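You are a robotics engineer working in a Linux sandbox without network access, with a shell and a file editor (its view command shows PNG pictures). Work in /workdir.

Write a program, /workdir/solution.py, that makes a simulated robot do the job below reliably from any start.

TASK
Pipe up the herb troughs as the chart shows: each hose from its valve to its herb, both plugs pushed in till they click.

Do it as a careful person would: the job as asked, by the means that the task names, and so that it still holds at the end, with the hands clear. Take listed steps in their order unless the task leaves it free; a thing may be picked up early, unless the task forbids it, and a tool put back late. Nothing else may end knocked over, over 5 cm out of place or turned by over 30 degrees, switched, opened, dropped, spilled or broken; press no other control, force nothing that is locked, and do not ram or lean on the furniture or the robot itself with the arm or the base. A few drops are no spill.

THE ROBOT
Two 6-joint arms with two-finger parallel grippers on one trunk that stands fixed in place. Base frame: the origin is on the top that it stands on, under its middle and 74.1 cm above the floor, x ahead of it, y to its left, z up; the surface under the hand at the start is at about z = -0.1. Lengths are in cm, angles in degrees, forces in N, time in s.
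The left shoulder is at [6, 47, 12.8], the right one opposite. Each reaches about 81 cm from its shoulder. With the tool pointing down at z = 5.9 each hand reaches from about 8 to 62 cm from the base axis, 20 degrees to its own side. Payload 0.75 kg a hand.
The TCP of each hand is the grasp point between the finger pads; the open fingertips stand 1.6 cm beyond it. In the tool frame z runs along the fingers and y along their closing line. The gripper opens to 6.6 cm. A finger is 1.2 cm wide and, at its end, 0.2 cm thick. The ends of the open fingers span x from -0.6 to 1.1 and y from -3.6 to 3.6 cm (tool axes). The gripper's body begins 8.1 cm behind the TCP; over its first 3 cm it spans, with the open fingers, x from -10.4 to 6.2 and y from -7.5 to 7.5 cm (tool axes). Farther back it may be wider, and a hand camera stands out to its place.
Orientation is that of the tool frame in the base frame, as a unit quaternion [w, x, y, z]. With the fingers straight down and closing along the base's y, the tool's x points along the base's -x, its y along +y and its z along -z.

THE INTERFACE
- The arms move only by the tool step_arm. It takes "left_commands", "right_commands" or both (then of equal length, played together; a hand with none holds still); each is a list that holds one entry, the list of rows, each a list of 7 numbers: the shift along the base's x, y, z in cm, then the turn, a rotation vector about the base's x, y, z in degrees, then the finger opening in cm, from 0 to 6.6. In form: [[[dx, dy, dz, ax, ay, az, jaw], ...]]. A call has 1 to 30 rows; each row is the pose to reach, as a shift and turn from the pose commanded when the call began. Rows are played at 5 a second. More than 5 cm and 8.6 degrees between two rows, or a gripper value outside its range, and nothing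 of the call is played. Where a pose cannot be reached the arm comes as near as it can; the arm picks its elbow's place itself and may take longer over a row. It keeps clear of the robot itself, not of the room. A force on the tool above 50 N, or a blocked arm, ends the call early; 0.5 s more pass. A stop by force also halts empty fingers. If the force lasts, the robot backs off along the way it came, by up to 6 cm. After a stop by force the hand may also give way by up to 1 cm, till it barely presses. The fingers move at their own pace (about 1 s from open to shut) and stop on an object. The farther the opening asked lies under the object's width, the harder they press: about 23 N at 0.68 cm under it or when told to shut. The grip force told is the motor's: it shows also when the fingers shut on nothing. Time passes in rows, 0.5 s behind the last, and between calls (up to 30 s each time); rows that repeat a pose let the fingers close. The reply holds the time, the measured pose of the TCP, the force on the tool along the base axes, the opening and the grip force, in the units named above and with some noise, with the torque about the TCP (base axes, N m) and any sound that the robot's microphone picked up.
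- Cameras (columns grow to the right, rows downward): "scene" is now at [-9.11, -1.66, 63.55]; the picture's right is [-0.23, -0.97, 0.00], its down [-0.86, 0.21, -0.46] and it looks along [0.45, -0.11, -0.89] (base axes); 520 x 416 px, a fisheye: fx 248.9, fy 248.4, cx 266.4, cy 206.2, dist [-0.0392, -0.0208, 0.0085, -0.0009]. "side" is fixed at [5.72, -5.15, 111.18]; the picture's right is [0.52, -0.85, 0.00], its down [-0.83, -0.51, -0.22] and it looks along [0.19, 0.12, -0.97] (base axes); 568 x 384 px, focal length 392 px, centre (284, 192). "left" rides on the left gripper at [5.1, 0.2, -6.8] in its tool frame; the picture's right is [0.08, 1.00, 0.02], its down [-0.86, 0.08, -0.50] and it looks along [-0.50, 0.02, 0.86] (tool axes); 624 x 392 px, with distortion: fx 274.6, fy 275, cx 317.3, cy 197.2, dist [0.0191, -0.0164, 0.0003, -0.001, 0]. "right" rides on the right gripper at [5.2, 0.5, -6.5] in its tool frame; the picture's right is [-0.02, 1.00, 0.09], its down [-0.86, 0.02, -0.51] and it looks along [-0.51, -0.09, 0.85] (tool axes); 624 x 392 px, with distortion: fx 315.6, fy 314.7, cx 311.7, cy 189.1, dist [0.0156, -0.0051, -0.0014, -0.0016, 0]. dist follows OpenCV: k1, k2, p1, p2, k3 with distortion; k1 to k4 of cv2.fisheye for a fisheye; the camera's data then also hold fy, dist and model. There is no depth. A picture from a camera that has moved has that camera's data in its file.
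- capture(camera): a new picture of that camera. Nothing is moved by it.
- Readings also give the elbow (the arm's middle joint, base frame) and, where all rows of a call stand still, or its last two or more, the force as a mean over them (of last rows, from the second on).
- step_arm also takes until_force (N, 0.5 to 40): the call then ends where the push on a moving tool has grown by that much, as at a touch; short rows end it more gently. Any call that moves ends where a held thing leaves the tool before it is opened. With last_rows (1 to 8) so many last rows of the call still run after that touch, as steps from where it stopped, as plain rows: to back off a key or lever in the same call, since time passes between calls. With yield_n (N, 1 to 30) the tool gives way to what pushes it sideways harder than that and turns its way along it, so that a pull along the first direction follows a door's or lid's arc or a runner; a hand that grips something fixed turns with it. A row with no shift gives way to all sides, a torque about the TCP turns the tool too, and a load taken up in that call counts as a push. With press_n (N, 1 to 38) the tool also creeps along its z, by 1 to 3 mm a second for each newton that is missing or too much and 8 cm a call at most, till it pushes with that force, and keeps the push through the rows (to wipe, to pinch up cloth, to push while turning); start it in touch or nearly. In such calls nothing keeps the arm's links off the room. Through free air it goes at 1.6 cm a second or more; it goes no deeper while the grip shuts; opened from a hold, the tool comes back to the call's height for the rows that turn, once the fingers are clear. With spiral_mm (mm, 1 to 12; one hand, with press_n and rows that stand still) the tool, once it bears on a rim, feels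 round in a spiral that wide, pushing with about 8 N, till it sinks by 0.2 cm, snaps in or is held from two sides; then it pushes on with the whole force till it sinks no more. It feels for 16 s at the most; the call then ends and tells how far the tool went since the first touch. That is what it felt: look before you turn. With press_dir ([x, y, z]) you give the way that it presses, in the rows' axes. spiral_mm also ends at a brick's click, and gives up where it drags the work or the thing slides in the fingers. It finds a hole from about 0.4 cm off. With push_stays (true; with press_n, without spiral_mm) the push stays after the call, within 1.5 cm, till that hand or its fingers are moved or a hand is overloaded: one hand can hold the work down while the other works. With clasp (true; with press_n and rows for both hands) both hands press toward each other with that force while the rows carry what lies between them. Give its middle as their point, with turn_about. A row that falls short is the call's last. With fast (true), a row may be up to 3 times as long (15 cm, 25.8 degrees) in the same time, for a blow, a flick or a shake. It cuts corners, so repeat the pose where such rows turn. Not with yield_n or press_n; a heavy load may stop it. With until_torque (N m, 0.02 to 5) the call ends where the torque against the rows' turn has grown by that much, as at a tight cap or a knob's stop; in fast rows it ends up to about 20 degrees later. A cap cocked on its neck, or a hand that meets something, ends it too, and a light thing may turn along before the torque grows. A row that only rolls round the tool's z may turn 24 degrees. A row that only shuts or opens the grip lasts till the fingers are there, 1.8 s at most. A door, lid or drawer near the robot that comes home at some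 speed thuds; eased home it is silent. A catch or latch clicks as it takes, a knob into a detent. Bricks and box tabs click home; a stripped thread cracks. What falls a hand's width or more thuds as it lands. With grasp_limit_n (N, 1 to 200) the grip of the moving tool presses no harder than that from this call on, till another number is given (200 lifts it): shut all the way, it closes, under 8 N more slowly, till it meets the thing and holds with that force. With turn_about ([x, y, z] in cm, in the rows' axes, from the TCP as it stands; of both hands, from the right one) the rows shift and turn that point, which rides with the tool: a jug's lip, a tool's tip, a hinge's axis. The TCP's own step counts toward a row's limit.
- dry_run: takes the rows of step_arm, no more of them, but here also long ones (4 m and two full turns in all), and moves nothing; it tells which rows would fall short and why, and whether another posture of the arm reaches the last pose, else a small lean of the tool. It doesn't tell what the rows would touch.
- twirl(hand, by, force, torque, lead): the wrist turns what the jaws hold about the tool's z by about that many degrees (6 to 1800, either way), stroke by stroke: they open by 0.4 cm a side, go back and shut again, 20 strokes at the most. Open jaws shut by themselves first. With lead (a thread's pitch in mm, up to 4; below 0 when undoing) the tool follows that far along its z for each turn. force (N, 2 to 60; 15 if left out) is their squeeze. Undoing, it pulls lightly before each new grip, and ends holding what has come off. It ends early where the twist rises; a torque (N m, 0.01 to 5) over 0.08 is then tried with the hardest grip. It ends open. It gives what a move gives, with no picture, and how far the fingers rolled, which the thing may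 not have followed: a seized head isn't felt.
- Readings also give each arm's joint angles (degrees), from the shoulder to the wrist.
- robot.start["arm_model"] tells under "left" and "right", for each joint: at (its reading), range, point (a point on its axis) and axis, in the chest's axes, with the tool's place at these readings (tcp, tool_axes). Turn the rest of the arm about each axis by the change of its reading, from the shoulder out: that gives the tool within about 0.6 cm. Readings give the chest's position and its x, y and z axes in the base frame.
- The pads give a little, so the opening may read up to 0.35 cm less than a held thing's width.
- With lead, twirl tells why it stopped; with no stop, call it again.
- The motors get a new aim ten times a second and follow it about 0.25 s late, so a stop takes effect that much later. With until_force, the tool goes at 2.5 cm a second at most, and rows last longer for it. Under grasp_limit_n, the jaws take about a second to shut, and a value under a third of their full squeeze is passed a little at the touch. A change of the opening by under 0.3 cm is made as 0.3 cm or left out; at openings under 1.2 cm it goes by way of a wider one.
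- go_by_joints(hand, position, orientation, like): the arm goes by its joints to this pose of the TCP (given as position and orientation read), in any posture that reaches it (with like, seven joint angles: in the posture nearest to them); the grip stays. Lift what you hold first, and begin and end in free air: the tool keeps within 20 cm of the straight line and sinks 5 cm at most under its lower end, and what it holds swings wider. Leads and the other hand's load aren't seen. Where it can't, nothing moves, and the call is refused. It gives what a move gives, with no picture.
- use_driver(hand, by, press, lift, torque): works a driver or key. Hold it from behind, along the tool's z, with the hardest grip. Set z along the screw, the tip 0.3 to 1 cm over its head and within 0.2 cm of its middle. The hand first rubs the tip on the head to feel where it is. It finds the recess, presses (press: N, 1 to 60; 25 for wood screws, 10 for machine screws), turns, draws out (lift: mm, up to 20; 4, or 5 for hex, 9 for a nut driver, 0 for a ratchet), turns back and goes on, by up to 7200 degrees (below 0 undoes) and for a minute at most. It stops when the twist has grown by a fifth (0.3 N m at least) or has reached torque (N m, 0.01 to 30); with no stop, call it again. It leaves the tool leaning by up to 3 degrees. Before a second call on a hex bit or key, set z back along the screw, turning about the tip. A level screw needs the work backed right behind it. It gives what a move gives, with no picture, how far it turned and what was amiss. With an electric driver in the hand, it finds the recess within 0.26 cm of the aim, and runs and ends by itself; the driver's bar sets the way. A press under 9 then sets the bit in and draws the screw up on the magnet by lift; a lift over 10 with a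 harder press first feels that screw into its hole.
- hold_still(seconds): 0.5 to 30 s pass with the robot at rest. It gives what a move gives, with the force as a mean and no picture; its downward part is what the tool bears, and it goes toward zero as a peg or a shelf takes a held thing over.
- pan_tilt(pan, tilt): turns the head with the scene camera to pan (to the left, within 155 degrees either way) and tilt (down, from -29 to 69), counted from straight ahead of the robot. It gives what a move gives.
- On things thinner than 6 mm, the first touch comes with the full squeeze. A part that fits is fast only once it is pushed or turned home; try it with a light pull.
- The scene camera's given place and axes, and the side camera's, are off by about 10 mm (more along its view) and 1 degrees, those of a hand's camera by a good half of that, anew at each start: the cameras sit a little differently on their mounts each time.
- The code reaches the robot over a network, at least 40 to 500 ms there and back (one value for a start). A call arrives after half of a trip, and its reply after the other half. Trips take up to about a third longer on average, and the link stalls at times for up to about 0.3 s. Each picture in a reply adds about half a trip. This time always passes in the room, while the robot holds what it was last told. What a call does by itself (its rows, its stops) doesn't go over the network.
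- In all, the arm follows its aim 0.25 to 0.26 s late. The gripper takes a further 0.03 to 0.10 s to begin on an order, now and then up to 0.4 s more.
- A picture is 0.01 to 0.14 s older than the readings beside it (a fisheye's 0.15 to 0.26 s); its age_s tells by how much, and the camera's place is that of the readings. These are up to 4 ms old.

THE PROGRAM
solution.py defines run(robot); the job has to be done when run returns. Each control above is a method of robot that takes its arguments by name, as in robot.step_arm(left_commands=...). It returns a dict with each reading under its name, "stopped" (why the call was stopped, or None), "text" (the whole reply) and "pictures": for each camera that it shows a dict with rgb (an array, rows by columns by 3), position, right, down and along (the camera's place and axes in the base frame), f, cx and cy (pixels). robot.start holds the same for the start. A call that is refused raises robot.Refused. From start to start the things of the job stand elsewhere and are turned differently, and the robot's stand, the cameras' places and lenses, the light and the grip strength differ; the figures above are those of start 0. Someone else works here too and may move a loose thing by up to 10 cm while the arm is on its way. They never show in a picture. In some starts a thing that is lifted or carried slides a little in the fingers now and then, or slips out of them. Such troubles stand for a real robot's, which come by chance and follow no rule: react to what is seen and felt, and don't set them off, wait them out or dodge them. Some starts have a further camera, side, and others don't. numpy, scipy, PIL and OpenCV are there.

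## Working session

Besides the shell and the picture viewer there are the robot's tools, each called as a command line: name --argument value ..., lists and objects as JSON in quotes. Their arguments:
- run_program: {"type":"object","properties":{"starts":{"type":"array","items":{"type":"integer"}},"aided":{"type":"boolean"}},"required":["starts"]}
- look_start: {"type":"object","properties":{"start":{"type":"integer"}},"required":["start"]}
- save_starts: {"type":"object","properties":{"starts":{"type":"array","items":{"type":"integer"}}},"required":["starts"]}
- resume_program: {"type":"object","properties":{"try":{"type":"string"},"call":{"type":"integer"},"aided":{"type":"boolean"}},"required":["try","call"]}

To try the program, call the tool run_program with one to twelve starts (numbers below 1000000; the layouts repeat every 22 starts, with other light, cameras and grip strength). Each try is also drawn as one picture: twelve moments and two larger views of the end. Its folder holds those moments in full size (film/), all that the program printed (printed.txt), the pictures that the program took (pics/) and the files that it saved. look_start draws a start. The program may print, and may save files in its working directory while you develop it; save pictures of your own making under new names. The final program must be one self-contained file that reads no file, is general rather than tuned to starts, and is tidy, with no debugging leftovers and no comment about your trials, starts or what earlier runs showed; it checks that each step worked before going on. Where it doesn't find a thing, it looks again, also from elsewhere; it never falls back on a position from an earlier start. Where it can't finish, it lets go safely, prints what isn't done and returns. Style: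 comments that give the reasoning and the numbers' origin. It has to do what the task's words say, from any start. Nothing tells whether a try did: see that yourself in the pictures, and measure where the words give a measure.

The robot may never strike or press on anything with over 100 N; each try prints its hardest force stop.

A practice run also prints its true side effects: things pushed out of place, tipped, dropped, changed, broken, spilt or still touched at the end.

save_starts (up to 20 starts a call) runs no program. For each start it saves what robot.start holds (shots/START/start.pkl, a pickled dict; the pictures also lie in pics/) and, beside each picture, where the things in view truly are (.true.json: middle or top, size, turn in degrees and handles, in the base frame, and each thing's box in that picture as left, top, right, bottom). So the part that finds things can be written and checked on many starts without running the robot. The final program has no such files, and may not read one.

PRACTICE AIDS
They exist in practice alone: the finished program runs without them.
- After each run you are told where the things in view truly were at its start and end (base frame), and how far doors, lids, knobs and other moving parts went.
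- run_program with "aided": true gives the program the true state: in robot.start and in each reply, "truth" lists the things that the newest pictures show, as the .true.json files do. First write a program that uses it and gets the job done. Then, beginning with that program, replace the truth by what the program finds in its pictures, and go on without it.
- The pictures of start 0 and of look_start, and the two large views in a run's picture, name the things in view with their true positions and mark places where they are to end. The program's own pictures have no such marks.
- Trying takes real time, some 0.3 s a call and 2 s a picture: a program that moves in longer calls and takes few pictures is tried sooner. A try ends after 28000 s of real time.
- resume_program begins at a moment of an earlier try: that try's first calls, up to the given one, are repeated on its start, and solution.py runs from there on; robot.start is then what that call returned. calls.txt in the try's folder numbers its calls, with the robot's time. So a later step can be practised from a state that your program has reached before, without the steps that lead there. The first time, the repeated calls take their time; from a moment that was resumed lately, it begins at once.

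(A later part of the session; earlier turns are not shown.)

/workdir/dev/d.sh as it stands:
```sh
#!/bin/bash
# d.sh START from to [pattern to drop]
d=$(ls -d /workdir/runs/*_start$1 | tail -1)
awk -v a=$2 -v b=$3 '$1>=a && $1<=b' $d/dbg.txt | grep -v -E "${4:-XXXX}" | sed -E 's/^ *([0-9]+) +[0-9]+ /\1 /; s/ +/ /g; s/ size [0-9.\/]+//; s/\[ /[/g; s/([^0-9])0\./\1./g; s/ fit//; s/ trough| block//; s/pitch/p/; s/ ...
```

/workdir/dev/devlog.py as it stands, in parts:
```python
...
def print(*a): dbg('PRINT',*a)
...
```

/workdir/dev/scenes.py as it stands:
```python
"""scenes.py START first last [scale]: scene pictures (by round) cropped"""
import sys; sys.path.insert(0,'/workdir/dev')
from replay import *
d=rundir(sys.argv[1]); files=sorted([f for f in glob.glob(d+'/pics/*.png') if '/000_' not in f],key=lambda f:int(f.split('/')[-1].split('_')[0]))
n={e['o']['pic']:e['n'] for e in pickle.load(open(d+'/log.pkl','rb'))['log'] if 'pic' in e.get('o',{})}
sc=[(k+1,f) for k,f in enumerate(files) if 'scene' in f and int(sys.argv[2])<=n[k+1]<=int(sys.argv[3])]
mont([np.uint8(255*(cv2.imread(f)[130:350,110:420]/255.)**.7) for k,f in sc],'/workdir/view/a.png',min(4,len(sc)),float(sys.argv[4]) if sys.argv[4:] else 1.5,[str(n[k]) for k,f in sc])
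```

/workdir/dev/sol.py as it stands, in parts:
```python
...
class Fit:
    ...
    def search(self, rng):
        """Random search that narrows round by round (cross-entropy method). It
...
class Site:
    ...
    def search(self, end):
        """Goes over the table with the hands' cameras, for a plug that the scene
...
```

```bash
cd /workdir
python3 dev/ev.py 55 615 1130 | cut -c1-220; python3 dev/scenes.py 55 480 1000 1.5;  dev/d.sh 44 625 665 | cut -c1-160
```

```text
55: 650True
656 rv [30 14 -0] Wp222 [.07 .50 3 1] 662PULL p223 left,[34,12,1],[37,17,1] STOPPED stopped in row 4 (left hand): the held thing left th 676!left arm stopped in row 4 (left hand): h
681 rv [31 16 -0] Wp225 [0 1 3.25 0] 687PULL p226 left,[34,14 ,1],[33,3,1]
708 ov [32 -20 -0] Wp228 [0 0 0 0] PICK r[32 -20 1 -6 2] 0 35 724CON 779True
785 ol [27 -24 -0] Wp254 [0 0 0 0] PICK r[27 -24 1 -70 2] 0 35 801CON 848True
854 rv [38 13 0] Wp276 [0 0 0 1] 860PULL p277 None 860!plug cannot be taken as it lies
863 rv [38 13 0] Wp279 [0 0 0 1] 869PULL p280 None 869!plug cannot be taken as it lies
872 rv [38 13 0] Wp282 [0 0 0 1] 878PULL p283 None 878!plug cannot be taken as it lies
881 rv [38 13 0] Wp285 [0 0 0 1] 887PULL p286 None 887!plug cannot be taken as it lies
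890 yv [40 2 0] Wp288 [.05 1.50 4.25 1] 896PULL p289 right,[35,-6,1],[26,-17,1]
920 yv [32 -10 0] Wp291 [0 0 0 0] PICK r[32 -10 1 54 2] 0 20 936LAY
948 yv [31 -6 0] Wp298 [0 0 0 0] PICK r[31 -6 1 36 1] 0 20 963LAY
974 yv [31 -6 0] Wp305 [0 0 0 0] PICK r[31 -6 1 30 1] 0 20 989LAY
1000 yv [30 -6 0] Wp312 [0 0 0 0] PICK r[30 -6 1 28 0] 0 20 1015LAY
1026 yv [27 -3 0] Wp319 [0 0 0 0] PICK l[27 -3 1 35 1] 0 17 1045CON 1045!socket cannot be reached with this grip 1045LAY
1056 yv [31 -6 0] Wp326 [0 0 0 0] PICK l[31 -6 1 9 1] 0 35 1073CON 1101True 1130!done: rv END cpu 161.8 pics 352
626 p197 Plug ok .93/61 z.2 held [.2 . 1.1 -.62 -34.57] err [.26 .25 -.13] y 1 p -0/0
626 p197 valve ok 1.00/27 z.3 err [.39 .38 -.03 1.04]
626 sight [-3.52 .06 .03] true [-3.7 .15 .08] y 0 p 0
628 p198 Plug ok .92/61 z.1 held [.21 . 1.1 -.59 -34.6 ] err [.22 .23 -.07] y 1 p 0/0
628 p198 valve ok 1.00/18 z.5 err [.41 .36 -.03 1.01]
628 sight [-2.2 -.01 .06] true [-2.31 .08 .08] y 0 p 0
630 p199 Plug ok .92/61 z.1 held [.21 . 1.09 -.56 -34.53] err [.25 .31 -.16] y 1 p 0/0
630 p199 valve NO 1.00/7 z.3 err [.41 .36 -.03 1.01]
630 sight [-1.28 -.09 .03] unseen true [-1.43 -.05 .08] y 0 p 0
632 p200 Plug ok .92/61 z.1 held [.21 . 1.09 -.56 -34.46] err [.21 .23 -.16] y 1 p 0/0
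632 p200 valve ok .62/8 z1.5 err [.42 .35 -.03 1. ]
632 sight [-.56 -.08 .2 ] true [-.73 .07 .08] y 0 p 0
634 p201 Plug ok .89/61 z.1 held [.21 . 1.09 -.5 -34.42] err [.32 .34 .07] y 1 p 0/0
634 p201 valve NO .57/7 z.2 err [.42 .35 -.03 1. ]
634 sight [-.34 .01 -.05] unseen true [-.54 .13 -.22] y 0 p 0
635 work_in roll 30
636 p202 Plug ok .89/61 z.1 held [.21 . 1.09 -.45 -34.36] err [.36 .31 .14] y 1 p 1/0
636 p202 valve NO .44/9 z.3 err [.42 .35 -.03 1. ]
636 sight [-.01 .04 . ] unseen true [-.25 .22 -.22] y 0 p 0
637 p203 Plug ok .89/61 z.0 held [.21 . 1.09 -.43 -34.34] err [.36 .31 .14] y 1 p 1/0
637 p203 valve NO 1.00/7 z1.6 err [.42 .35 -.03 1. ]
637 sight [-.01 .04 . ] unseen true [-.25 .22 -.22] y 0 p 0
638 work_in -> False
640 p204 Plug ok .88/60 z.5 held [.2 . 1.1 -.6 -33.58] err [.28 .24 .01] y 0 p 0/1
640 p204 valve ok .96/26 z.8 err [.41 .33 -.03 1.02]
640 sight [-3.62 .15 -.5 ] true [-3.73 .25 -.38] y 0 p 1
642 p205 Plug ok .90/60 z.2 held [.21 . 1.11 -.61 -33.34] err [.26 .18 -.06] y 1 p 1/1
642 p205 valve ok 1.00/22 z.7 err [.46 .27 -.03 .72]
642 sight [-2.37 .01 .27] true [-2.44 .15 .32] y 0 p 1
644 p206 Plug ok .88/60 z.1 held [.21 . 1.1 -.58 -33.15] err [.34 .27 -.09] y 1 p 0/0
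644 p206 valve ok .91/11 z.4 err [.48 .25 -.02 .62]
644 sight [-1.26 -.01 .28] true [-1.36 .07 .28] y 0 p 0
646 p207 Plug ok .90/61 z.1 held [.21 . 1.1 -.55 -33.07] err [.31 .26 -.09] y 1 p 0/0
646 p207 valve ok 1.00/11 z.4 err [.48 .25 -.02 .6 ]
646 sight [-.7 .08 .19] true [-.76 .16 .18] y 0 p 0
647 work_in roll 30
648 p208 Plug ok .87/61 z.1 held [.21 .01 1.09 -.45 -33.04] err [.3 .23 -.05] y 1 p 0/0
648 p208 valve ok .89/9 z.3 err [.49 .23 -.02 .59]
648 sight [-.07 -.04 .14] true [-.1 .06 .18] y 0 p 0
648 twist 8 2.00
651 p209 Plug ok .87/60 z.1 held [.21 .01 1.09 -.42 -33.01] err [.27 .26 -.04] y 1 p 0/0
651 p209 valve ok 1.00/9 z.6 err [.28 .21 -.02 -.17]
651 sight [.3 .01 -.04] true [.22 .06 -.02] y 0 p 0
651 twist -22 2.00
653 p210 Plug ok .87/60 z.1 held [.21 .01 1.09 -.4 -33.06] err [.27 .21 -.06] y 2 p 0/0
653 p210 valve ok .75/8 z.1 err [.28 .19 -.02 -.11]
653 sight [.51 . -.05] true [.41 .05 -.02] y -2 p 0
653 twist 22 2.00
655 p211 Plug ok .90/62 z.1 held [.22 .01 1.08 -.3 -33.12] err [.25 .26 -.1 ] y 1 p 0/0
655 p211 valve NO .86/7 z.2 err [.18 .19 -.02 -.11]
655 sight [.61 .04 -.06] unseen true [.44 -.01 -.02] y -1 p 0
656 p212 Plug ok .87/62 z.1 held [.22 .01 1.08 -.36 -33.1 ] err [.25 .26 -.1 ] y 1 p 0/0
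656 p212 valve NO .83/6 z.1 err [.18 .19 -.02 -.11]
656 sight [.61 .03 -.06] unseen true [.44 -.01 -.02] y -1 p 0
656 twist 22 -2.50
658 p213 Plug ok .89/62 z.0 held [.22 .01 1.08 -.34 -33.08] err [.27 .2 -.08] y 2 p 0/0
658 p213 valve NO .86/7 z.2 err [.18 .19 -.02 -.11]
658 sight [.5 .04 -.07] unseen true [.31 .05 -.02] y -1 p 0
658 twist 22 -2.50
660 p214 Plug ok .90/62 z.0 held [.22 .01 1.07 -.32 -33.08] err [.29 .22 -.11] y 1 p 0/0
660 p214 valve ok .88/8 z.2 err [.3 .2 -.02 -.23]
660 sight [.3 . -.06] true [.22 .06 -.02] y 0 p 0
660 twist 22 -2.50
662 p215 Plug ok .89/61 z.1 held [.23 .01 1.07 -.35 -33.12] err [.33 .24 -.04] y 1 p -0/0
662 p215 valve NO 1.00/4 z.0 err [.3 .2 -.02 -.23]
662 sight [-.1 -.26 -.33] unseen true [-.23 -.19 -.32] y 0 p 0
663 work_in -> False
665 p216 Plug ok .87/60 z.3 held [.22 .01 1.09 -.49 -33.18] err [.25 .18 -.01] y 1 p -0/0
665 p216 valve ok 1.00/23 z.1 err [.3 .24 -.02 -.18]
665 sight [-3.52 -.15 -.43] true [-3.58 .05 -.42] y -1 p 0
```

View /workdir/view/a.png

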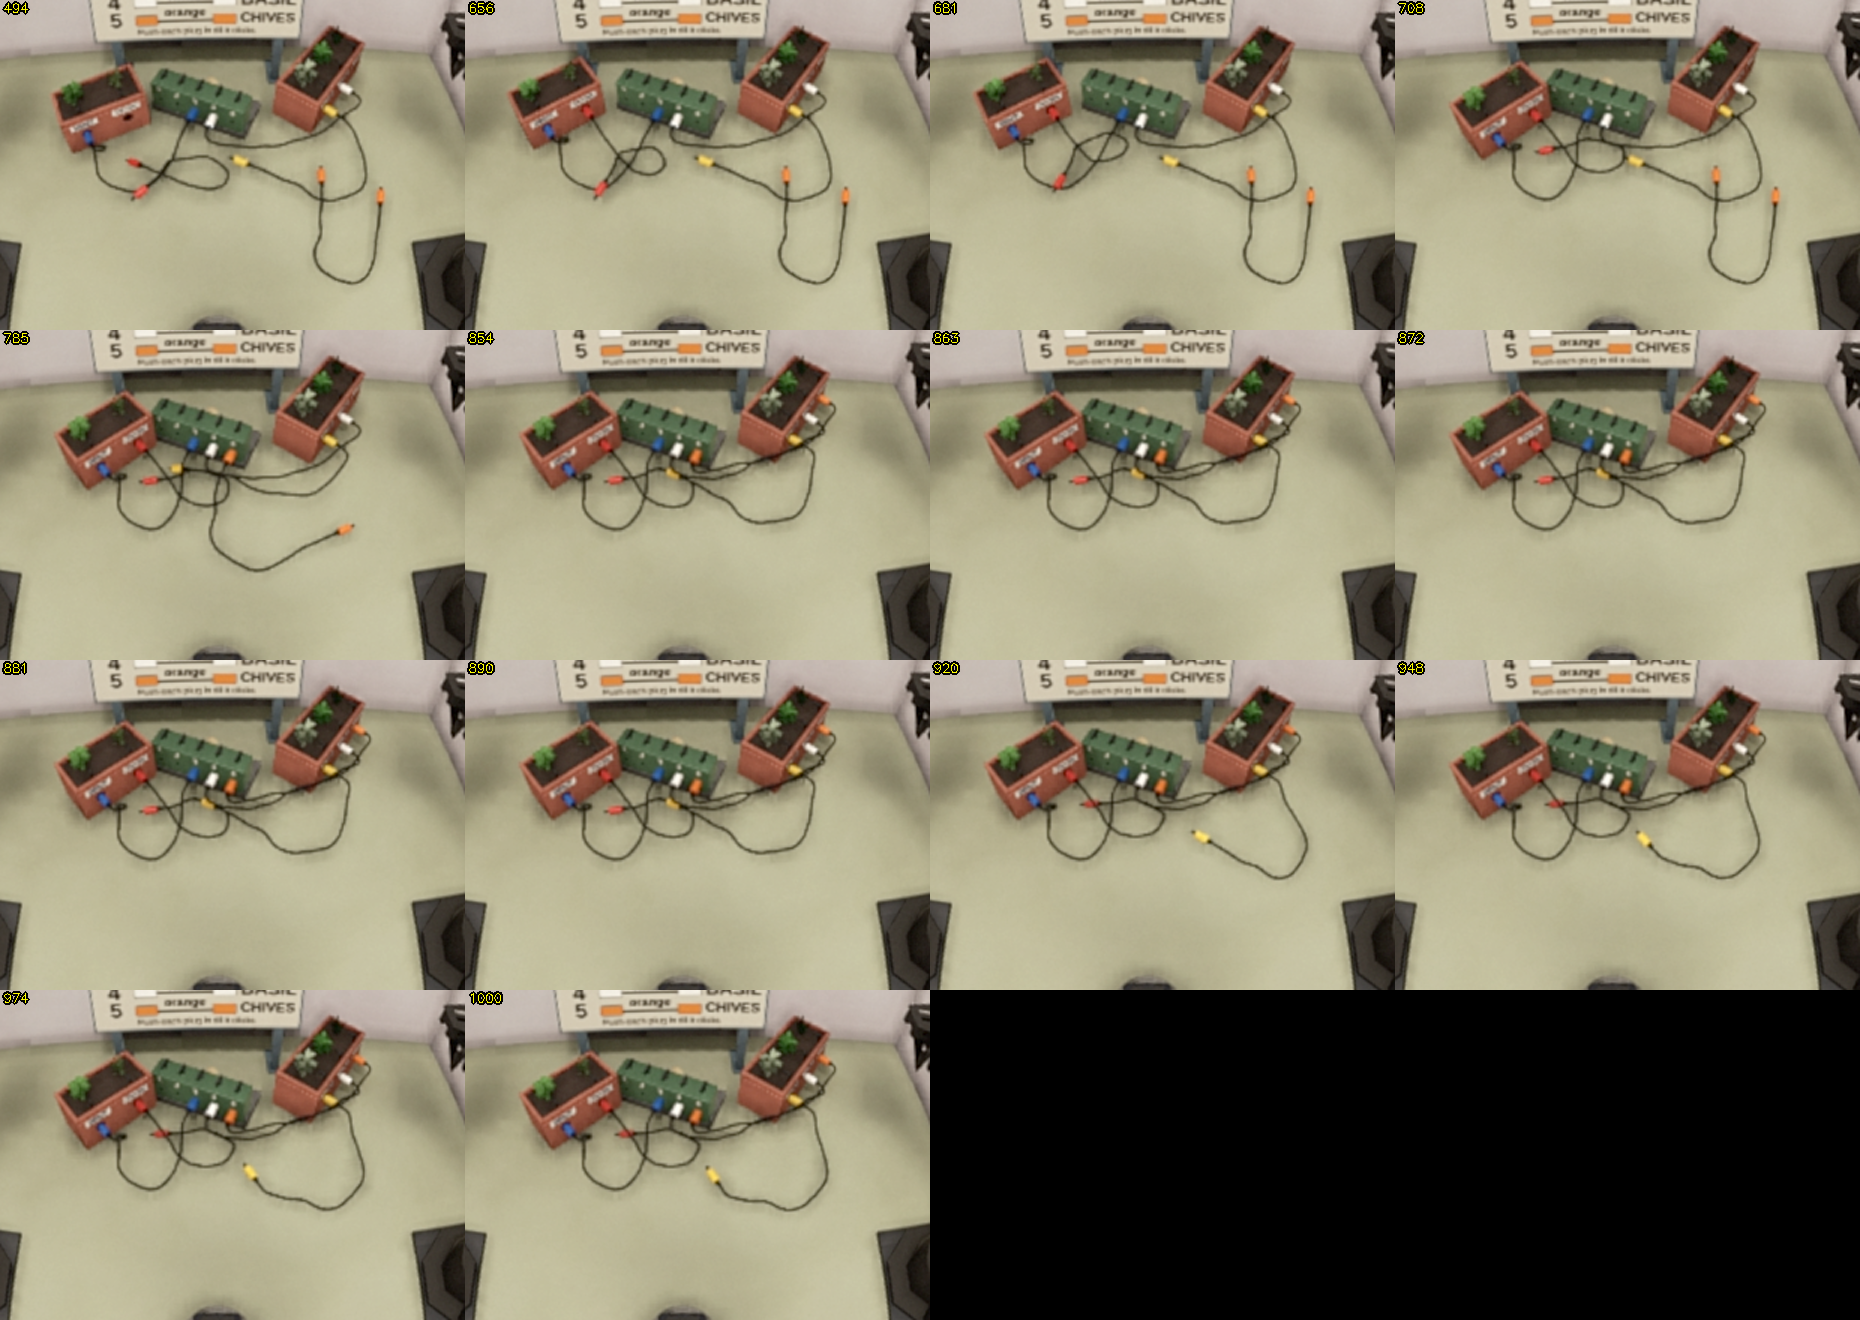

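```bash
cd /workdir; python3 dev/replay.py 44 197 199 211 >/dev/null; cat parts/40_things.py | sed -n 1,260p
```

```text
# ---------------------------------------------------------------------------
# The things
# ---------------------------------------------------------------------------
def cuboid(xs, ys, zs):
    return np.array(list(itertools.product(xs, ys, zs)), float)


def circle(x, radius, y=0.0, z=0.0):
    """Points round a circle that faces along x."""
    angles = np.linspace(0, 2 * np.pi, 32, endpoint=False)
    return np.c_[np.full(32, x), y + radius * np.cos(angles), z + radius * np.sin(angles)]


def rounded(corners, radius):
    """Points on a cuboid whose edges are rounded off."""
    octant = unit(cuboid(*[[0, 0.45, 1]] * 3)[1:])
    return (corners[:, None] + radius * (octant - 1) * np.sign(corners - corners.mean(axis=0))[:, None]).reshape(-1, 3)


class Fingers(Thing):
    """An arm's own fingertips, which show how its camera sits on the hand."""

    colour, index, in_front = "black", [], True

    def __init__(self, arm):
        self.frame, self.gap = arm.pose, arm.opening / 2 + 0.02

    def wedge(self, side, length):
        """A finger's last cm: its end, 1 by 0.15 cm, and how it grows from there."""
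        end = np.array([[-0.4, 0, 0], [0.6, 0, 0], [0.6, 0.15, 0], [-0.4, 0.15, 0]]) + [0, self.gap, FINGER_END]
        growth = np.array([[-0.295, 0.075, -1], [0.21, 0.075, -1], [0.21, 0.434, -1], [-0.295, 0.434, -1]])
        return np.vstack([end, end + length * growth]) * [1, side, 1]

    def edges(self, view):
        edges = np.vstack([self.outline(view, TINT, self.wedge(side, 4.3), 90) for side in (1, -1)])
        return edges[edges[:, 2] > FINGER_END - 4]

    def features(self, view):
        return np.array([-view.grey, -view.grey])

    def hide(self, view):
        # Farther back the fingers bulge out of the wedge; there their blackness tells.
        for side in (1, -1):
            corners = self.wedge(side, 7.0)
            bulge = np.vstack([corners, corners[4:] + [0.3, 1.5 * side, 0]])
            view.hidden |= view.fill(self.world(corners), 3) | view.fill(self.world(bulge), 5) & widen(view.grey < 0.1, 2)


class Box(Thing):
    """The valve block or a trough. Its frame stands on the table under its
    middle, with x pointing the way that plugs go in."""

    in_front = False

    def __init__(self, belief, name, half_length, sockets):
        self.belief, self.name, self.half_length, self.sockets = belief, name, half_length, sockets
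        self.is_trough = name != "valve block"
        self.colour = "clay" if self.is_trough else "green"
        self.pose = belief.add(0, np.ones(3))
        self.index = np.r_[self.pose, belief.room]
        self.filled, self.labels = set(), {}        # by the socket's y
        self.others = []                            # the boxes that may stand in front of it
        self.marks = np.zeros((0, 6))               # points on the digits' edges, and the way into the paint
        if self.is_trough:
            self.body = cuboid(4.57 * SIGNS, half_length * SIGNS, [0.3, 9.19])
            plants = [cuboid([-3, 3], y + 3 * SIGNS, [9, 14]) for y in sockets]
            self.bulk = [cuboid(4.7 * SIGNS, (half_length + 0.2) * SIGNS, [0, 9.3]), *plants]
        else:       # the green part, which fills the front half of a grey foot
            self.body = rounded(cuboid([-FACE, 0.05], half_length * SIGNS, [2.09, 8.17]), 0.23)
            handles = cuboid([-4.0, -0.4], 8.5 * SIGNS, [8, 10])
            self.bulk = [self.body, cuboid(4.8 * SIGNS, (half_length + 0.7) * SIGNS, [0, 2.2]), handles]

    def frame(self):
        x, y, yaw = self.belief.x[self.pose]
        return np.array([x, y, self.belief.table]), self.belief.size * turn([0, 0, yaw])

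    @property
    def yaw(self):
        return self.belief.x[self.pose[2]]

    def edges(self, view):
        edges = [self.outline(view, TINT, self.body, 70)]
        if view.arm is None:    # the scene camera shows no finer detail
            return edges[0]
        for y in self.sockets:
            if y not in self.filled:
                edges.append(self.outline(view, DARK, circle(-FACE, HOLE_R, y, SOCKET_Z), 12))
            if y not in self.filled and self.is_trough:
                edges.append(self.outline(view, TINT, circle(-FACE, DISC_R, y, SOCKET_Z), 20, -1))
            if self.is_trough:
                label = cuboid([-FACE], y + LABEL_HALF[0] * SIGNS, LABEL_Z + LABEL_HALF[1] * SIGNS)
                edges.append(self.outline(view, TINT, label, 24, -1))
        if len(self.marks):
            points, inward = self.marks[:, :3], self.marks[:, 3:]
            normals = unit(view.project(self.world(points + 0.01 * inward)) - view.project(self.world(points)))
            edges.append(np.c_[points, normals, np.full(len(points), DARK)])
        edges = np.vstack(edges)
        sight_lines = np.linspace(view.p, self.world(edges[:, :3]), 25)
        return edges[~np.any([box.contains(sight_lines) for box in self.others], axis=(0, 1))]

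    def contains(self, points):
        origin, axes = self.frame()
        local = (points - origin) @ np.linalg.inv(axes).T
        return ((local > self.body.min(axis=0)) & (local < self.body.max(axis=0))).all(axis=-1)

    def locate(self, view, allowed):
        """Looks for the box among the allowed pixels of a scene picture, unless it
        still shows best where it was. Tells whether it was found."""
        stayed = Fit(view, self).met
        if stayed > 0.8:
            return True
        patches = blobs(widen(view.masks[self.colour] & allowed, 2), 300)[:2]
        before, sigma, guesses = (self.belief.x.copy(), self.belief.cov.copy()), [2.5, 2.5, 14], []
        for pixels, yaw in itertools.product(patches, range(-75, 76, 25)):
            place = view.on_level(pixels, self.belief.table + 5).mean(axis=0)
            self.belief.reset(self.pose, [*(place - self.body[:, 0].mean() * heading(yaw))[:2], yaw], sigma)
            fit = Fit(view, self)
            if abs(fit.values(self.pose)[2]) < 88:      # from afar its back looks like its front
                guesses.append((fit.met, *fit.values(self.pose)))
        if guesses and max(guesses)[0] > stayed + 0.1:
            self.belief.reset(self.pose, max(guesses)[1:], sigma)
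            if learn(view, self):
                return True
        self.belief.x, self.belief.cov = before
        return stayed > 0.6

    def read_labels(self, view):
        for y in set(self.sockets) - set(self.labels):
            half, ink = ((2.65, 0.65), -1) if self.is_trough else ((0.8, 0.75), 1)
            label = lettering(view, self, -FACE, y - half[0] * SIGNS, LABEL_Z, half[1], ink)
            if label is not None:
                self.labels[y] = label
                if not self.is_trough:
                    self.trace_digit(view, y)

    def trace_digit(self, view, y):
        """Notes a digit's outline: between the fingers it is often all that shows of the block."""
        steps = np.linspace(-0.72, 0.72, 60)
        field = cuboid([-FACE], y + steps, LABEL_Z + steps).reshape(60, 60, 3)
        patch = blur(view.sample(view.grey, self.world(field)), 1.0)
        paint = np.uint8(patch > np.percentile(patch, [20, 97]).mean())
        j, i = np.vstack(cv2.findContours(paint, cv2.RETR_LIST, cv2.CHAIN_APPROX_NONE)[0])[::10, 0].T
        inward = unit(np.dstack([0 * patch, *np.gradient(patch)]))
        self.marks = np.vstack([self.marks, np.c_[field[i, j], inward[i, j]]])


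class Plug(Thing):
    """The plug that is being worked on, lying in the room or held by an arm.
    Its frame is at the barrel's middle, with x towards the spigot."""

    BARREL = np.vstack([circle(way * (BODY_HALF - bevel), BODY_R - 0.08 + bevel) for way in SIGNS for bevel in (0, 0.08)])
    SPIGOT = np.vstack([circle(BODY_HALF, SPIGOT_R), circle(TIP - 0.1, SPIGOT_R)])
    SLEEVE = np.vstack([circle(-BODY_HALF, SLEEVE_R), circle(-TIP, SLEEVE_END_R)])
    HOSE = np.vstack([circle(-TIP, SLEEVE_END_R), circle(-TIP - 2, 2 * HOSE_R)])

    def __init__(self, belief):
        self.belief, self.colour, self.arm = belief, None, None
        self.pose = belief.add(0, np.ones(5))       # place, yaw and pitch
        self.index = np.r_[self.pose, belief.room]

    def expect(self, colour, place, yaw, sigma=(0.6, 0.6, 0.4, 10, 5)):
        """Starts from a rough sighting. The plug may rest on a hose or another plug."""
        self.colour, self.arm = colour, None
        self.belief.reset(self.pose, [*(place - self.belief.table * UP), yaw, 0], sigma)

    def take(self, arm):
        """From now on the plug rides with the hand, whose pads have centred and squared it."""
        (place, axes), (p, rot) = self.frame(), arm.pose()
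        x, _, z = (place - p) @ rot
        way = axes[:, 0] @ rot @ TOOL_DOWN
        self.arm = arm
        self.belief.reset(self.pose, [x, 0, z, 180 * (way[0] < 0), pitch_of(way)], [0.2, 0.07, 0.2, 1.0, 4])

    def hide(self, view):
        for part in (self.BARREL, self.SPIGOT, self.SLEEVE, self.HOSE):
            view.hidden |= view.fill(self.world(part), 2)

    @property
    def in_front(self):
        return self.arm is not None

    @property
    def place(self):
        return self.frame()[0]

    @property
    def way(self):
        return unit(self.frame()[1][:, 0])

    @property
    def tilt(self):
        """The tilt of the hand that holds it, when the plug is level."""
        return -self.belief.x[self.pose[4]]

    def frame(self):
        *place, yaw, pitch = self.belief.x[self.pose]
        axes = self.belief.size * turn([0, 0, yaw]) @ turn([0, -pitch, 0])
        if self.arm is None:
            return place + self.belief.table * UP, axes
        p, rot = self.arm.pose()
        return p + rot @ place, rot @ TOOL_DOWN @ axes

    def edges(self, view):
        return np.vstack([self.outline(view, TINT, self.BARREL, 50, beside=[self.SLEEVE, self.HOSE]),
                          self.outline(view, TINT, self.SLEEVE, 30, -1, beside=[self.HOSE], before=[self.BARREL]),
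                          self.outline(view, DARK, self.SLEEVE, 24, beside=[self.HOSE, self.BARREL]),
                          self.outline(view, DARK, self.SPIGOT, 10, beside=[self.BARREL])])

    def features(self, view):
        """In the fingers' shadow the barrel is a third as bright, so contrast is judged locally."""
        features = super().features(view)
        if features is not None:
            features[TINT] /= np.clip(blur(cv2.dilate(blur(features[TINT], 1), np.ones((15, 15))), 2), 0.4, 1)
        return features


class Chart(Thing):
    """The chart. Its frame is at the middle of its lower edge, with x into the board."""

    colour, in_front = "blue", False
    HALF, HEIGHT, RAISED, LEAN = 21.45, 30.5, 12.6, 12.0
    HEADER = cuboid([0], HALF * SIGNS, [25.7, HEIGHT])
    ROWS = 4.2 + 4.07 * np.arange(4, -1, -1)
    SWATCHES, DIGITS, WORDS = (9.9, -5.6), (18.3, 14.2), (-8.45, -20.6)     # places along y

    def __init__(self, belief):
        self.belief = belief
        self.pose = belief.add(0, np.ones(4))
        self.index = np.r_[self.pose, belief.room]

    def frame(self):
        x, y, z, yaw = self.belief.x[self.pose]
        return np.array([x, y, self.belief.table + z]), turn([0, 0, yaw]) @ turn([0, self.LEAN, 0])

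    def edges(self, view):
        swatches = [cuboid([0], y + 2.3 * SIGNS, z + 1.1 * SIGNS) for y in self.SWATCHES for z in self.ROWS]
        return np.vstack([self.outline(view, 0, self.HEADER, 80), *(self.outline(view, 1, s, 8) for s in swatches)])

    def features(self, view):
        return np.array([-view.grey, np.ptp(view.rgb, axis=2)])     # the header is dark, the swatches coloured

    def locate(self, view):
        """The header is the largest dark patch in front of the back wall."""
        height = self.belief.table + self.RAISED + 27.5
        for pixels in blobs((view.grey < 0.5) & view.fill(cuboid([45, 90], [-35, 35], [height])), 80)[:3]:
            x, y, _ = view.on_level([pixels.mean(axis=0)], height)[0]
            self.belief.reset(self.pose, [x - 5.8, y, self.RAISED, 0], [3, 3, 0.3, 5])
            if learn(view, self):
                return True
        return False

    def read(self, view):
        """Each row's colour, and the pictures of its valve number and its herb."""
        shares = [[view.sample(view.masks[colour], self.world(cuboid([0], self.SWATCHES, z + 0.4 * SIGNS))).mean()
                   for colour in COLOURS] for z in self.ROWS]
        colours = [COLOURS[k] for k in linear_sum_assignment(shares, maximize=True)[1]]
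        digits = [lettering(view, self, 0, self.DIGITS, z + 0.35, 2.0) for z in self.ROWS]
        words = [lettering(view, self, 0, self.WORDS, z + 0.3, 2.0) for z in self.ROWS]
        return colours, digits, words
```

View /workdir/view/a.png

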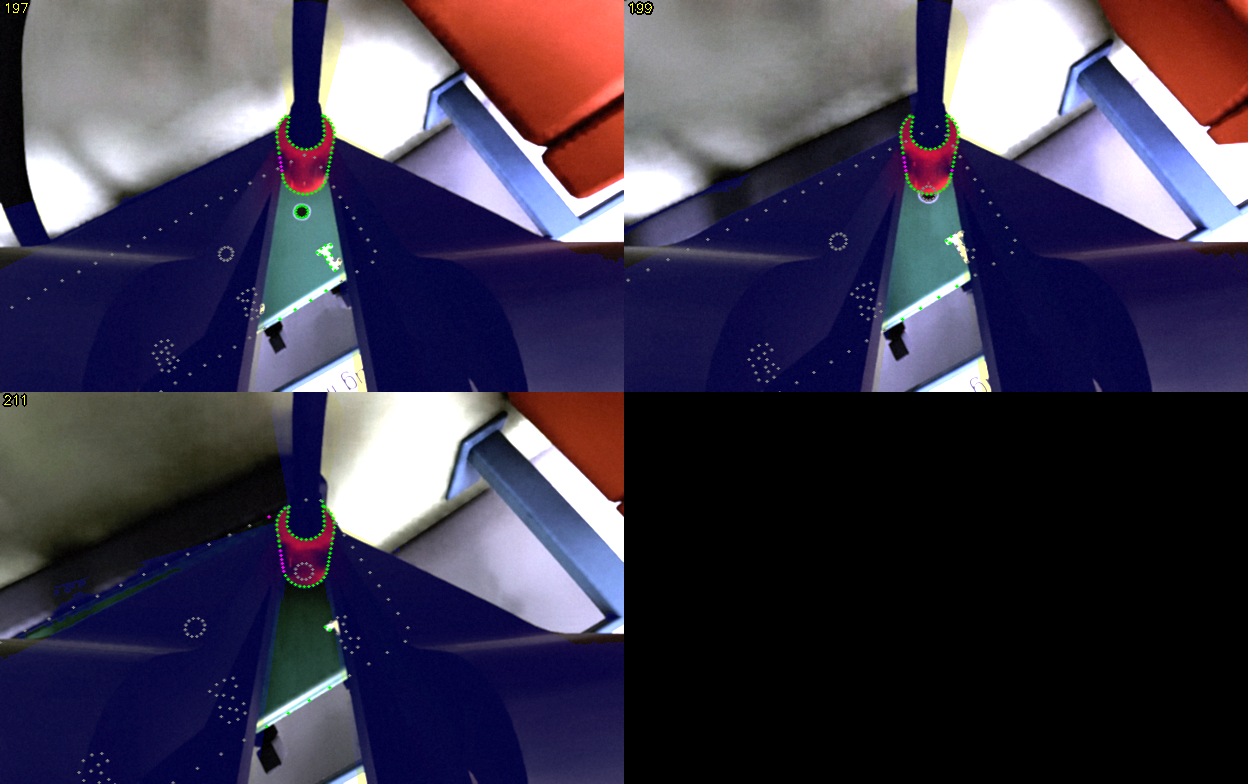

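```bash
cd /workdir; sed -n 1,330p parts/30_view.py
```

```text
# ---------------------------------------------------------------------------
# Pictures, and learning from the outlines in them
# ---------------------------------------------------------------------------
class Belief:
    """One Kalman filter for all that is uncertain: the errors of the joints and
    cameras, the table's height, the parts' size and where the things are."""

    def __init__(self):
        self.x, self.cov = np.zeros(0), np.zeros((0, 0))
        self.room = self.add([-0.3, 1.0], [0.7, 0.025])

    @property
    def table(self):
        return self.x[self.room[0]]

    @property
    def size(self):
        return self.x[self.room[1]]

    def add(self, values, sigma):
        index = len(self.x) + np.arange(len(sigma))
        self.x, self.cov = np.pad(self.x, (0, len(index))), np.pad(self.cov, (0, len(index)))
        self.reset(index, values, sigma)
        return index

    def reset(self, index, values, sigma):
        self.x[index] = values
        self.cov[index] = self.cov[:, index] = 0
        self.loosen(index, sigma)

    def loosen(self, index, sigma):
        self.cov[index, index] += np.square(sigma)

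    def fade(self, index, keep, sigma):
        self.x[index] *= keep
        self.cov[index] *= keep
        self.cov[:, index] *= keep
        self.loosen(index, sigma * np.sqrt(1 - keep ** 2))


def camera_pose(picture):
    axes = np.array([picture["right"], picture["down"], picture["along"]], float).T
    return np.array(picture["position"], float), square_up(axes)


class View:
    """A picture with its camera, which rides on an arm if one is given."""

    def __init__(self, picture, belief, mount, arm=None):
        self.belief, self.mount, self.arm = belief, mount, arm
        self.index = np.r_[mount, arm.offsets, arm.wander] if arm else mount
        self.given = arm.camera if arm else camera_pose(picture)
        self.f = np.array([picture["f"], picture.get("fy", picture["f"])], float)
        self.centre = np.array([picture["cx"], picture["cy"]], float)
        self.dist = np.array(picture.get("dist", np.zeros(5)), float)
        self.fisheye = picture.get("model") == "fisheye"
        self.place()
        raw = np.asarray(picture["rgb"], np.float32)
        self.table_colour = self.find_table_colour(raw)
        self.rgb = raw / self.table_colour      # this takes out exposure and colour cast
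        self.grey = self.rgb.mean(axis=2)
        self.masks = colour_masks(blur(self.rgb, 0.5 if self.fisheye else 1.0))
        self.hidden = np.zeros(self.grey.shape, bool)       # where the robot hides the room

    def find_table_colour(self, raw):
        """The table is what most of the pale pixels show that look steeply down."""
        uv = np.mgrid[4:raw.shape[1]:8, 4:raw.shape[0]:8].reshape(2, -1).T
        rgb, rays = raw[uv[:, 1], uv[:, 0]], self.rays(uv)
        table = (rays[:, 2] < -0.6) & ((rays[:, 0] > 0.2) | bool(self.arm))
        known = self.arm and self.arm.table_colour
        if known is None:
            table &= (rgb.min(axis=1) > 0.4 * rgb.max(axis=1)) & (rgb.max(axis=1) > 50) & (rgb[:, 0] > 0.75 * rgb[:, 1])
            return np.median(rgb[table] if table.any() else rgb, axis=0)
        # Close up little of it shows, and that in the hand's shadow, about half as bright.
        share = rgb / known
        table &= share.min(axis=1) > np.maximum(0.72 * share.max(axis=1), 0.3)
        return np.median(rgb[table], axis=0) if table.sum() > 100 else 0.45 * known

    def place(self):
        """Puts the camera where the belief has it; rot's columns are right, down and along."""
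        (p, rot), error = self.given, self.belief.x[self.mount]
        hand, axes = self.arm.pose() if self.arm else (np.zeros(3), np.eye(3))
        self.p, self.rot = hand + axes @ (p + rot @ error[:3]), axes @ rot @ turn(error[3:])

    def project(self, points):
        c = (np.asarray(points, float) - self.p) @ self.rot
        xy = c[..., :2] / np.maximum(c[..., 2:], 0.1)
        r2, k = (xy ** 2).sum(axis=-1, keepdims=True), self.dist
        if self.fisheye:
            r = np.sqrt(r2) + 1e-9
            t = np.arctan(r)
            xy = xy * t * (1 + k[0] * t ** 2 + k[1] * t ** 4 + k[2] * t ** 6 + k[3] * t ** 8) / r
        else:
            r2 = np.minimum(r2, 3.0)    # beyond the picture the polynomial would fold back
            shear = np.clip(xy, -2, 2) @ k[[3, 2]]
            xy = xy * (1 + k[0] * r2 + k[1] * r2 ** 2 + k[4] * r2 ** 3 + 2 * shear[..., None]) + r2 * k[[3, 2]]
        return xy * self.f + self.centre

    def rays(self, pixels):
        matrix = np.array([[self.f[0], 0, self.centre[0]], [0, self.f[1], self.centre[1]], [0, 0, 1]])
        undistort = cv2.fisheye.undistortPoints if self.fisheye else cv2.undistortPoints
        xy = undistort(np.array(pixels, float).reshape(-1, 1, 2), matrix, self.dist).reshape(-1, 2)
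        return unit(np.c_[xy, np.ones(len(xy))] @ self.rot.T)

    def on_level(self, pixels, z):
        rays = self.rays(pixels)
        return self.p + rays * ((z - self.p[2]) / np.minimum(rays[:, 2:], -1e-3))

    def sample(self, image, points):
        return pixels_at(image, self.project(points))

    def fill(self, points, grow=0):
        """Mask of the points' convex hull in the picture."""
        mask = np.zeros(self.grey.shape, np.uint8)
        corners = np.clip(self.project(points), -20000, 20000).round().astype(np.int32)
        cv2.fillConvexPoly(mask, cv2.convexHull(corners), 1)
        return widen(mask, grow)


def pixels_at(image, uv):
    """The image at subpixel places, zero outside it."""
    image, uv = np.asarray(image, np.float32), np.asarray(uv, np.float32)
    rows = uv.reshape(uv.shape[0] if uv.ndim > 2 else 1, -1, 2)
    return cv2.remap(image, rows, None, cv2.INTER_LINEAR).reshape(uv.shape[:-1] + image.shape[2:])


def widen(mask, by):
    disc = cv2.getStructuringElement(cv2.MORPH_ELLIPSE, (2 * by + 1, 2 * by + 1))
    return cv2.dilate(mask.astype(np.uint8), disc) > 0


def blur(image, sigma):
    return cv2.GaussianBlur(np.asarray(image, np.float32), (0, 0), sigma)


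def blobs(mask, least):
    """The pixels (column, row) of each patch of a mask, the largest first."""
    count, labels = cv2.connectedComponents(mask.astype(np.uint8))
    areas = np.bincount(labels.ravel())
    return [np.argwhere(labels == k)[:, ::-1] for k in np.argsort(-areas) if k and areas[k] >= least]


def colour_masks(rgb):
    """Sorts pixels by colour, the table being (1, 1, 1). The limits lie in the
    gaps between the parts' clusters of hue and saturation."""
    hue, saturation, value = np.moveaxis(cv2.cvtColor(rgb, cv2.COLOR_RGB2HSV), -1, 0)
    hue = (hue + 60) % 360 - 60
    strong = (saturation > 0.42) & (value > 0.16)
    warm = strong & (hue > -22) & (hue < 33)
    red = rgb[..., 1] < 0.36 * rgb[..., 0]
    return {"red": warm & (red | (hue < 6)),
            "orange": warm & ~red & (hue >= 6),
            "yellow": strong & (hue >= 33) & (hue < 65),
            "blue": strong & (hue > 205) & (hue < 240) & (saturation > 0.5),
            "white": (saturation < 0.42) & (rgb[..., 2] > 0.45) & (rgb[..., 2] > 0.9 * value),
            "clay": warm,
            "black": value < 0.25,
            "green": (hue > 112) & (hue < 185) & (saturation > 0.18) & (value > 0.08) & (value < 1.0)}


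# Weights of red, green and blue that bring a colour out and are blind to the
# table and its shadows. Being linear, they leave a blurred edge in its place.
TINTS = {"red": (1, -0.5, -0.5), "orange": (1, 0, -1), "yellow": (0.3, 0.7, -1), "blue": (-1, 0, 1),
         "white": (0, 0, 1), "clay": (1, -0.5, -0.5), "green": (-0.8, 1, -0.2)}
TINT, DARK = 0, 1       # the two feature images in which a thing's edges are sought


class Thing:
    """Something whose pose is learnt from its outlines in a picture. A subclass
    gives colour, index (its entries in the belief), frame() and edges()."""

    def world(self, points):
        origin, axes = self.frame()
        return origin + np.asarray(points, float) @ axes.T

    def outline(self, view, feature, corners, count, sign=1, beside=(), before=()):
        """Edge points round a convex part, as rows of place (3), outward normal in
        the picture (2) and feature. The feature falls outward if sign is 1.
        Only points are kept that show beside, or before, the other parts given."""
        corners = np.asarray(corners, float)
        uv = view.project(self.world(corners)).astype(np.float32)
        ring = cv2.convexHull(uv, returnPoints=False).ravel()
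        starts, sides = corners[ring], corners[np.roll(ring, -1)] - corners[ring]
        rays = unit(self.world(starts) - view.p)
        swept = np.r_[0, np.cumsum(norm(np.roll(rays, -1, axis=0) - rays))]
        at = np.interp((np.arange(count) + 0.5) / count * swept[-1], swept, np.arange(len(swept)))
        k = at.astype(int)
        points = starts[k] + sides[k] * (at - k)[:, None]
        uv = view.project(self.world(points))
        normals = unit(view.project(self.world(points + 0.01 * unit(sides[k]))) - uv)[:, ::-1] * [sign, -sign]
        shown = np.ones(count, bool)
        for part in beside:
            shown &= pixels_at(view.fill(self.world(part), 1), uv) < 0.5
        for part in before:
            shown &= pixels_at(view.fill(self.world(part)), uv) > 0.5
        return np.c_[points, normals, np.full(count, feature)][shown]

    def features(self, view):
        """The tint and darkness images, scaled so that a proper edge is a step of 1."""
        own = view.masks[self.colour] & (~view.hidden | self.in_front)
        expected = own & view.fill(self.world(self.edges(view)[:, :3]))
        own = expected if expected.sum() > 60 else own
        if own.sum() < 20:
            return None
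        tint = view.rgb @ np.float32(TINTS[self.colour])
        return np.array([tint / max(np.median(tint[own]), 0.02), -view.grey / np.median(view.grey[own])])

    def follow(self, view, drift, jump, met):
        """Measures the thing again. Mostly it has only drifted; that it has jumped is
        believed only if this fits clearly better. Tells whether it was made out."""
        view.belief.loosen(self.pose, drift)
        fit, steady = best_fit(view, self), view.belief.cov.copy()
        if fit.met < 0.8:
            view.belief.loosen(self.pose, jump)
            jumped = best_fit(view, self)
            if jumped.met > fit.met + 0.08 and jumped.worth > fit.worth + 3:
                fit = jumped
            else:
                view.belief.cov = steady
        return fit.accept(met, 8)


class Fit:
    """Moves a thing and the camera, within what the belief allows, until the
    thing's outlines lie on the picture's edges. The unknowns z are counted in
    the belief's standard deviations."""

    def __init__(self, view, thing, seed=0):
        self.view, self.thing, self.belief = view, thing, view.belief
        self.index = np.r_[view.index, thing.index].astype(int)
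        self.prior = self.belief.x[self.index].copy()
        self.root = np.linalg.cholesky(self.belief.cov[np.ix_(self.index, self.index)])
        self.z = np.zeros(len(self.index))
        ahead = (thing.frame()[0] - view.p) @ view.rot[:, 2] > 2
        self.features = thing.features(view) if ahead else None
        self.clear = ~view.hidden | thing.in_front
        self.met = self.seen = 0.0
        if self.features is not None:
            self.search(np.random.default_rng(seed))
            self.refine()
            self.suppose(0 * self.z)

    def suppose(self, z):
        self.belief.x[self.index] = self.prior + self.root @ z
        self.view.place()

    def linearise(self):
        """The edge points, their pixels, and how these move with z."""
        def pixels(z):
            self.suppose(z)
            return self.view.project(self.thing.world(edges[:, :3]))

        self.suppose(self.z)
        edges = self.thing.edges(self.view)
        moved = np.stack([pixels(self.z + 1e-3 * e) for e in np.eye(len(self.z))], axis=-1)
        uv = pixels(self.z)
        return edges, uv, (moved - uv[..., None]) / 1e-3

    def search(self, rng):
        """Random search that narrows round by round (cross-entropy method). It
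        scores poses on edge maps that are smeared as wide as the poses scatter."""
        near = self.clear & widen(self.view.masks[self.thing.colour], 7)
        slopes = [np.dstack(np.gradient(blur(image, 1.0))[::-1] * near) for image in self.features]
        slopes = [np.clip(np.dstack([-slope, slope]) - 0.04, 0, 0.25) for slope in slopes]
        ways, scatter = None, 2.0 * np.eye(6)
        for step in range(16):
            edges, uv, jac = self.linearise()
            inside = (abs(uv / self.view.centre - 1) < 1.1).all(axis=1)
            if inside.sum() < 8:
                return
            edges, uv, jac = edges[inside], uv[inside], jac[inside]
            if ways is None:    # a rigid thing's picture can change in six ways only
                ways = np.linalg.svd(jac.reshape(-1, len(self.z)), full_matrices=False)[2][:6]
            trials = rng.multivariate_normal(np.zeros(6), scatter, 1500)
            shifts = np.moveaxis(jac @ ways.T @ trials.T, -1, 0)
            spread = np.median(norm(shifts[:100]))
            if spread < 1.5:
                return
            width = 1 + 2 * int(np.clip(0.35 * spread, 1, 25))
            facing = np.maximum(np.c_[edges[:, 3:5], -edges[:, 3:5]], 0)
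            score = -0.1 * norm(self.z + trials @ ways) ** 2
            # Print has dark edges too, so the colour leads the first rounds.
            for feature in np.unique(edges[:, 5]).astype(int)[:1 + (step >= 3)]:
                own = edges[:, 5] == feature
                smeared = width * cv2.blur(cv2.blur(slopes[feature], (width, width)), (width, width))
                hits = np.einsum("tnk,nk->tn", pixels_at(smeared, (uv + shifts)[:, own]), facing[own])
                score += np.minimum(hits, 0.7).sum(axis=1)
            best = trials[np.argsort(-score)[:50]]
            self.z += best[:20].mean(axis=0) @ ways
            scatter = 1.3 * np.cov(best.T)

    def refine(self):
        """Gauss-Newton steps towards the steepest fall across each edge point."""
        for reach in (5, 3, 2):
            edges, uv, jac = self.linearise()
            if len(edges) < 8:
                return
            normals = edges[:, 3:5]
            offsets = np.arange(-reach - 2, reach + 2.01, 0.5)
            track = uv[:, None] + offsets[:, None] * normals[:, None]
            visible = pixels_at(self.clear, track).min(axis=1) > 0.99
            track[..., 1] += edges[:, 5:] * len(self.clear)     # the feature images lie below one another
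            # Three tracks side by side even out the grain.
            aside = (normals[:, ::-1] * [1, -1])[:, None]
            profile = np.mean([pixels_at(np.vstack(self.features), track + k * aside) for k in (-1, 0, 1)], axis=0)
            fall = -2 * ndimage.gaussian_filter1d(profile, 1.4, axis=1, order=1)
            k = 3 + (fall * np.exp(-0.5 * (offsets / reach) ** 2))[:, 3:-3].argmax(axis=1)
            low, peak, high = (fall[np.arange(len(k)), k + d] for d in (-1, 0, 1))
            gap = offsets[k] + 0.5 * np.clip(0.5 * (high - low) / np.maximum(2 * peak - low - high, 1e-6), -1, 1)
            # A sharp unit step falls by about 0.35 a pixel; grain by under 0.03.
            trust = np.clip((peak - 0.03) / 0.09, 0, 1) * visible
            # An edge is good to half a pixel, and the models to half a millimetre.
            slack = np.hypot(0.5, 0.04 * self.view.f[0] / norm(self.thing.world(edges[:, :3]) - self.view.p))
            jac = np.einsum("ni,nij->nj", normals, jac)
            for _ in range(4):
                # Neighbouring points share their errors, so each counts a quarter.
                weight = 0.25 * trust / slack ** 2 / (1 + (2 * gap / (reach * slack)) ** 2)
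                self.information = jac.T @ (jac * weight[:, None]) + np.eye(len(self.z))
                step = np.linalg.solve(self.information, jac.T @ (weight * gap) - self.z)
                self.z += step
                gap = gap - jac @ step
        self.seen = visible.sum()
        self.met = ((abs(gap) < 1.5 * slack) & (trust > 0.3)).sum() / max(self.seen, 1)
        self.dev = (edges, uv, gap, trust, visible, slack)

    @property
    def worth(self):
        """The edge points met, less a toll for straining the belief."""
        return self.met * self.seen - 0.3 * self.z @ self.z
```

```bash
cd /workdir; for r in 33 34 37; do python3 dev/ins.py $r | python3 -c "
import sys,re,numpy as np
cur=None;D={}
for l in sys.stdin:
    if 'start' in l[:10] and not l.startswith('  '): cur=l.strip().split('start')[-1]; D[cur]=[]; continue
    if l.strip().endswith('False'): continue
    m=re.search(r'\) \([^)]*\) (.*) in\(.*F ([\d.]+)',l)
    if m: D[cur].append((l.split()[1],len(m.group(1).split()),float(m.group(2))))
for k,v in D.items(): print($r,k,' '.join(f'{a}{n}'+(f'/{F:g}' if F>2 else '') for a,n,F in v))
"; done
```

```text
33 22 yl8 yv12/3.5 wv12/3.5 bs15/4.3 bv8 ov7 ol9 wl7 rs10 rv9
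33 23 yv9 yl5 wv7 wl4 bv6 ol6 ov5 rs8 bs5
33 25 wl8 wv11 ol7 ov5 yv13/3 yl8/2.5 rs5 bv5 bs8 rv12
33 31 yv8 yl4 ol6 ov4 wv7 wl6 bs7 rv7/2.5 rs6 bv5
33 35 rs9 rv12/3 bv9 bs12/2.5 wv9 wl6 ol7 ov10 yl7 yv6
33 39 ol9/2.5 wl14/4.3 yl19/6.4 yv13/2.5 yv24/5.6 rs14/3.5 bv12/4.3 bs7/2.5 ov18/3.5
34 27 yv11/2.5 yl10 ol6 ov8 bv7 bs8 rs9 rv8 wv7 wl6
34 29 bv5 bs6 yl7 yv13/3.5 ol6 ov15/3 wl8 wv7 rv10 rs8
34 30 wl6 wv4 ol5 ov4 bs4 bv10 yv11/3 yl8 rs9/2.5 rv8/2.5
34 32 bs5 bv8 yv10/2.5 yl7 ol6 ov5 rv6 rs8 wv12/2.5 wl5
34 34 bs6 bv6 wl5 wv8 ov6 ol9/2.5 yv6 rv10 rs8 yl9/2.5
34 36 wv13/2.5 wl8 ov15/3.5 ol7 yv10 yl8/2.5 bv7 bs8 rs8 rv7
34 37 bs10 bv12/2.5 yv11/3 yl7 ol7 ov6 wl7 wv4 rv11/2.5
34 38 yv7 yl13/2.5 bs5 bv7 rv7 rs7 wv8 ol7 ov9/2.5 wl7
34 40 ol9 ov9/2.5 wl8 wv7 yv11/3 yl11/2.5 rv11 rs12 bv9/2.5 bs10/2.5
34 41 wl10 yl8/2.5 ol6 rs10/3 bs6 rv5
34 42 yv9 yl8 bv13/3 bs5 ol9 ov8 rs5 rv9 wv9
34 43 yv10/3 yl8 wl9/2.5 bv8 bs6 rs6 rv18/3 ov6/2.5 ol8 wv5
37 23 yl6 ov6 ol5 wv10/2.5 wl5 bv10 rs6 bs7 rv9/2.5 yv11
37 36 bv8 bs6 rv7 rs8 yv9/2.5 yl10 wl8 wv11/2.5 ol6/2.5 ov15/3.5
37 37 bs9/2.5 bv11/2.5 ov4 ol6 wl6 wv4 yl8 yv5 rv11/2.5 rs11/3
37 38 ov9 ol4 yv9 wl6 wv9 bs12/2.5 bv11/2.5 rv9 rs7 yl8
37 39 ol14/3.5 wl14/4.6 yl9/3.5 bs7 yv11/2.5
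37 42 yv10 yl11/2.5 bv6 bs6 ol7 ov8/2.5 rv9 rs5 wv7 wl9
37 44 bs6 bv6 wv13/3 wl5 rs4 yl10 ov10/2.5 ol6 rv6/2.5 yv8
37 48 ol8 ov6 yv8 yl8 wv7 wl6 bv8 bs10 rv7 rs7
37 50 yv10 yl18 wl16/2.5 wv8 rs7 rv7 bv8 bs6 ol11 ov6
37 55 yl6 wv6 wl6 bs6 bv4 rs12/2.5 ov10/2.5 ol6 yv5
37 62 rv8 rs7 yv10 yl7 ov9 ol8 wl6 wv10/2.5 bs5 bv10
37 112 ol5 ov4 bv8/3 bs4 wv6 wl9/3 yv6 yl5 rv7/2.5 rs5
```

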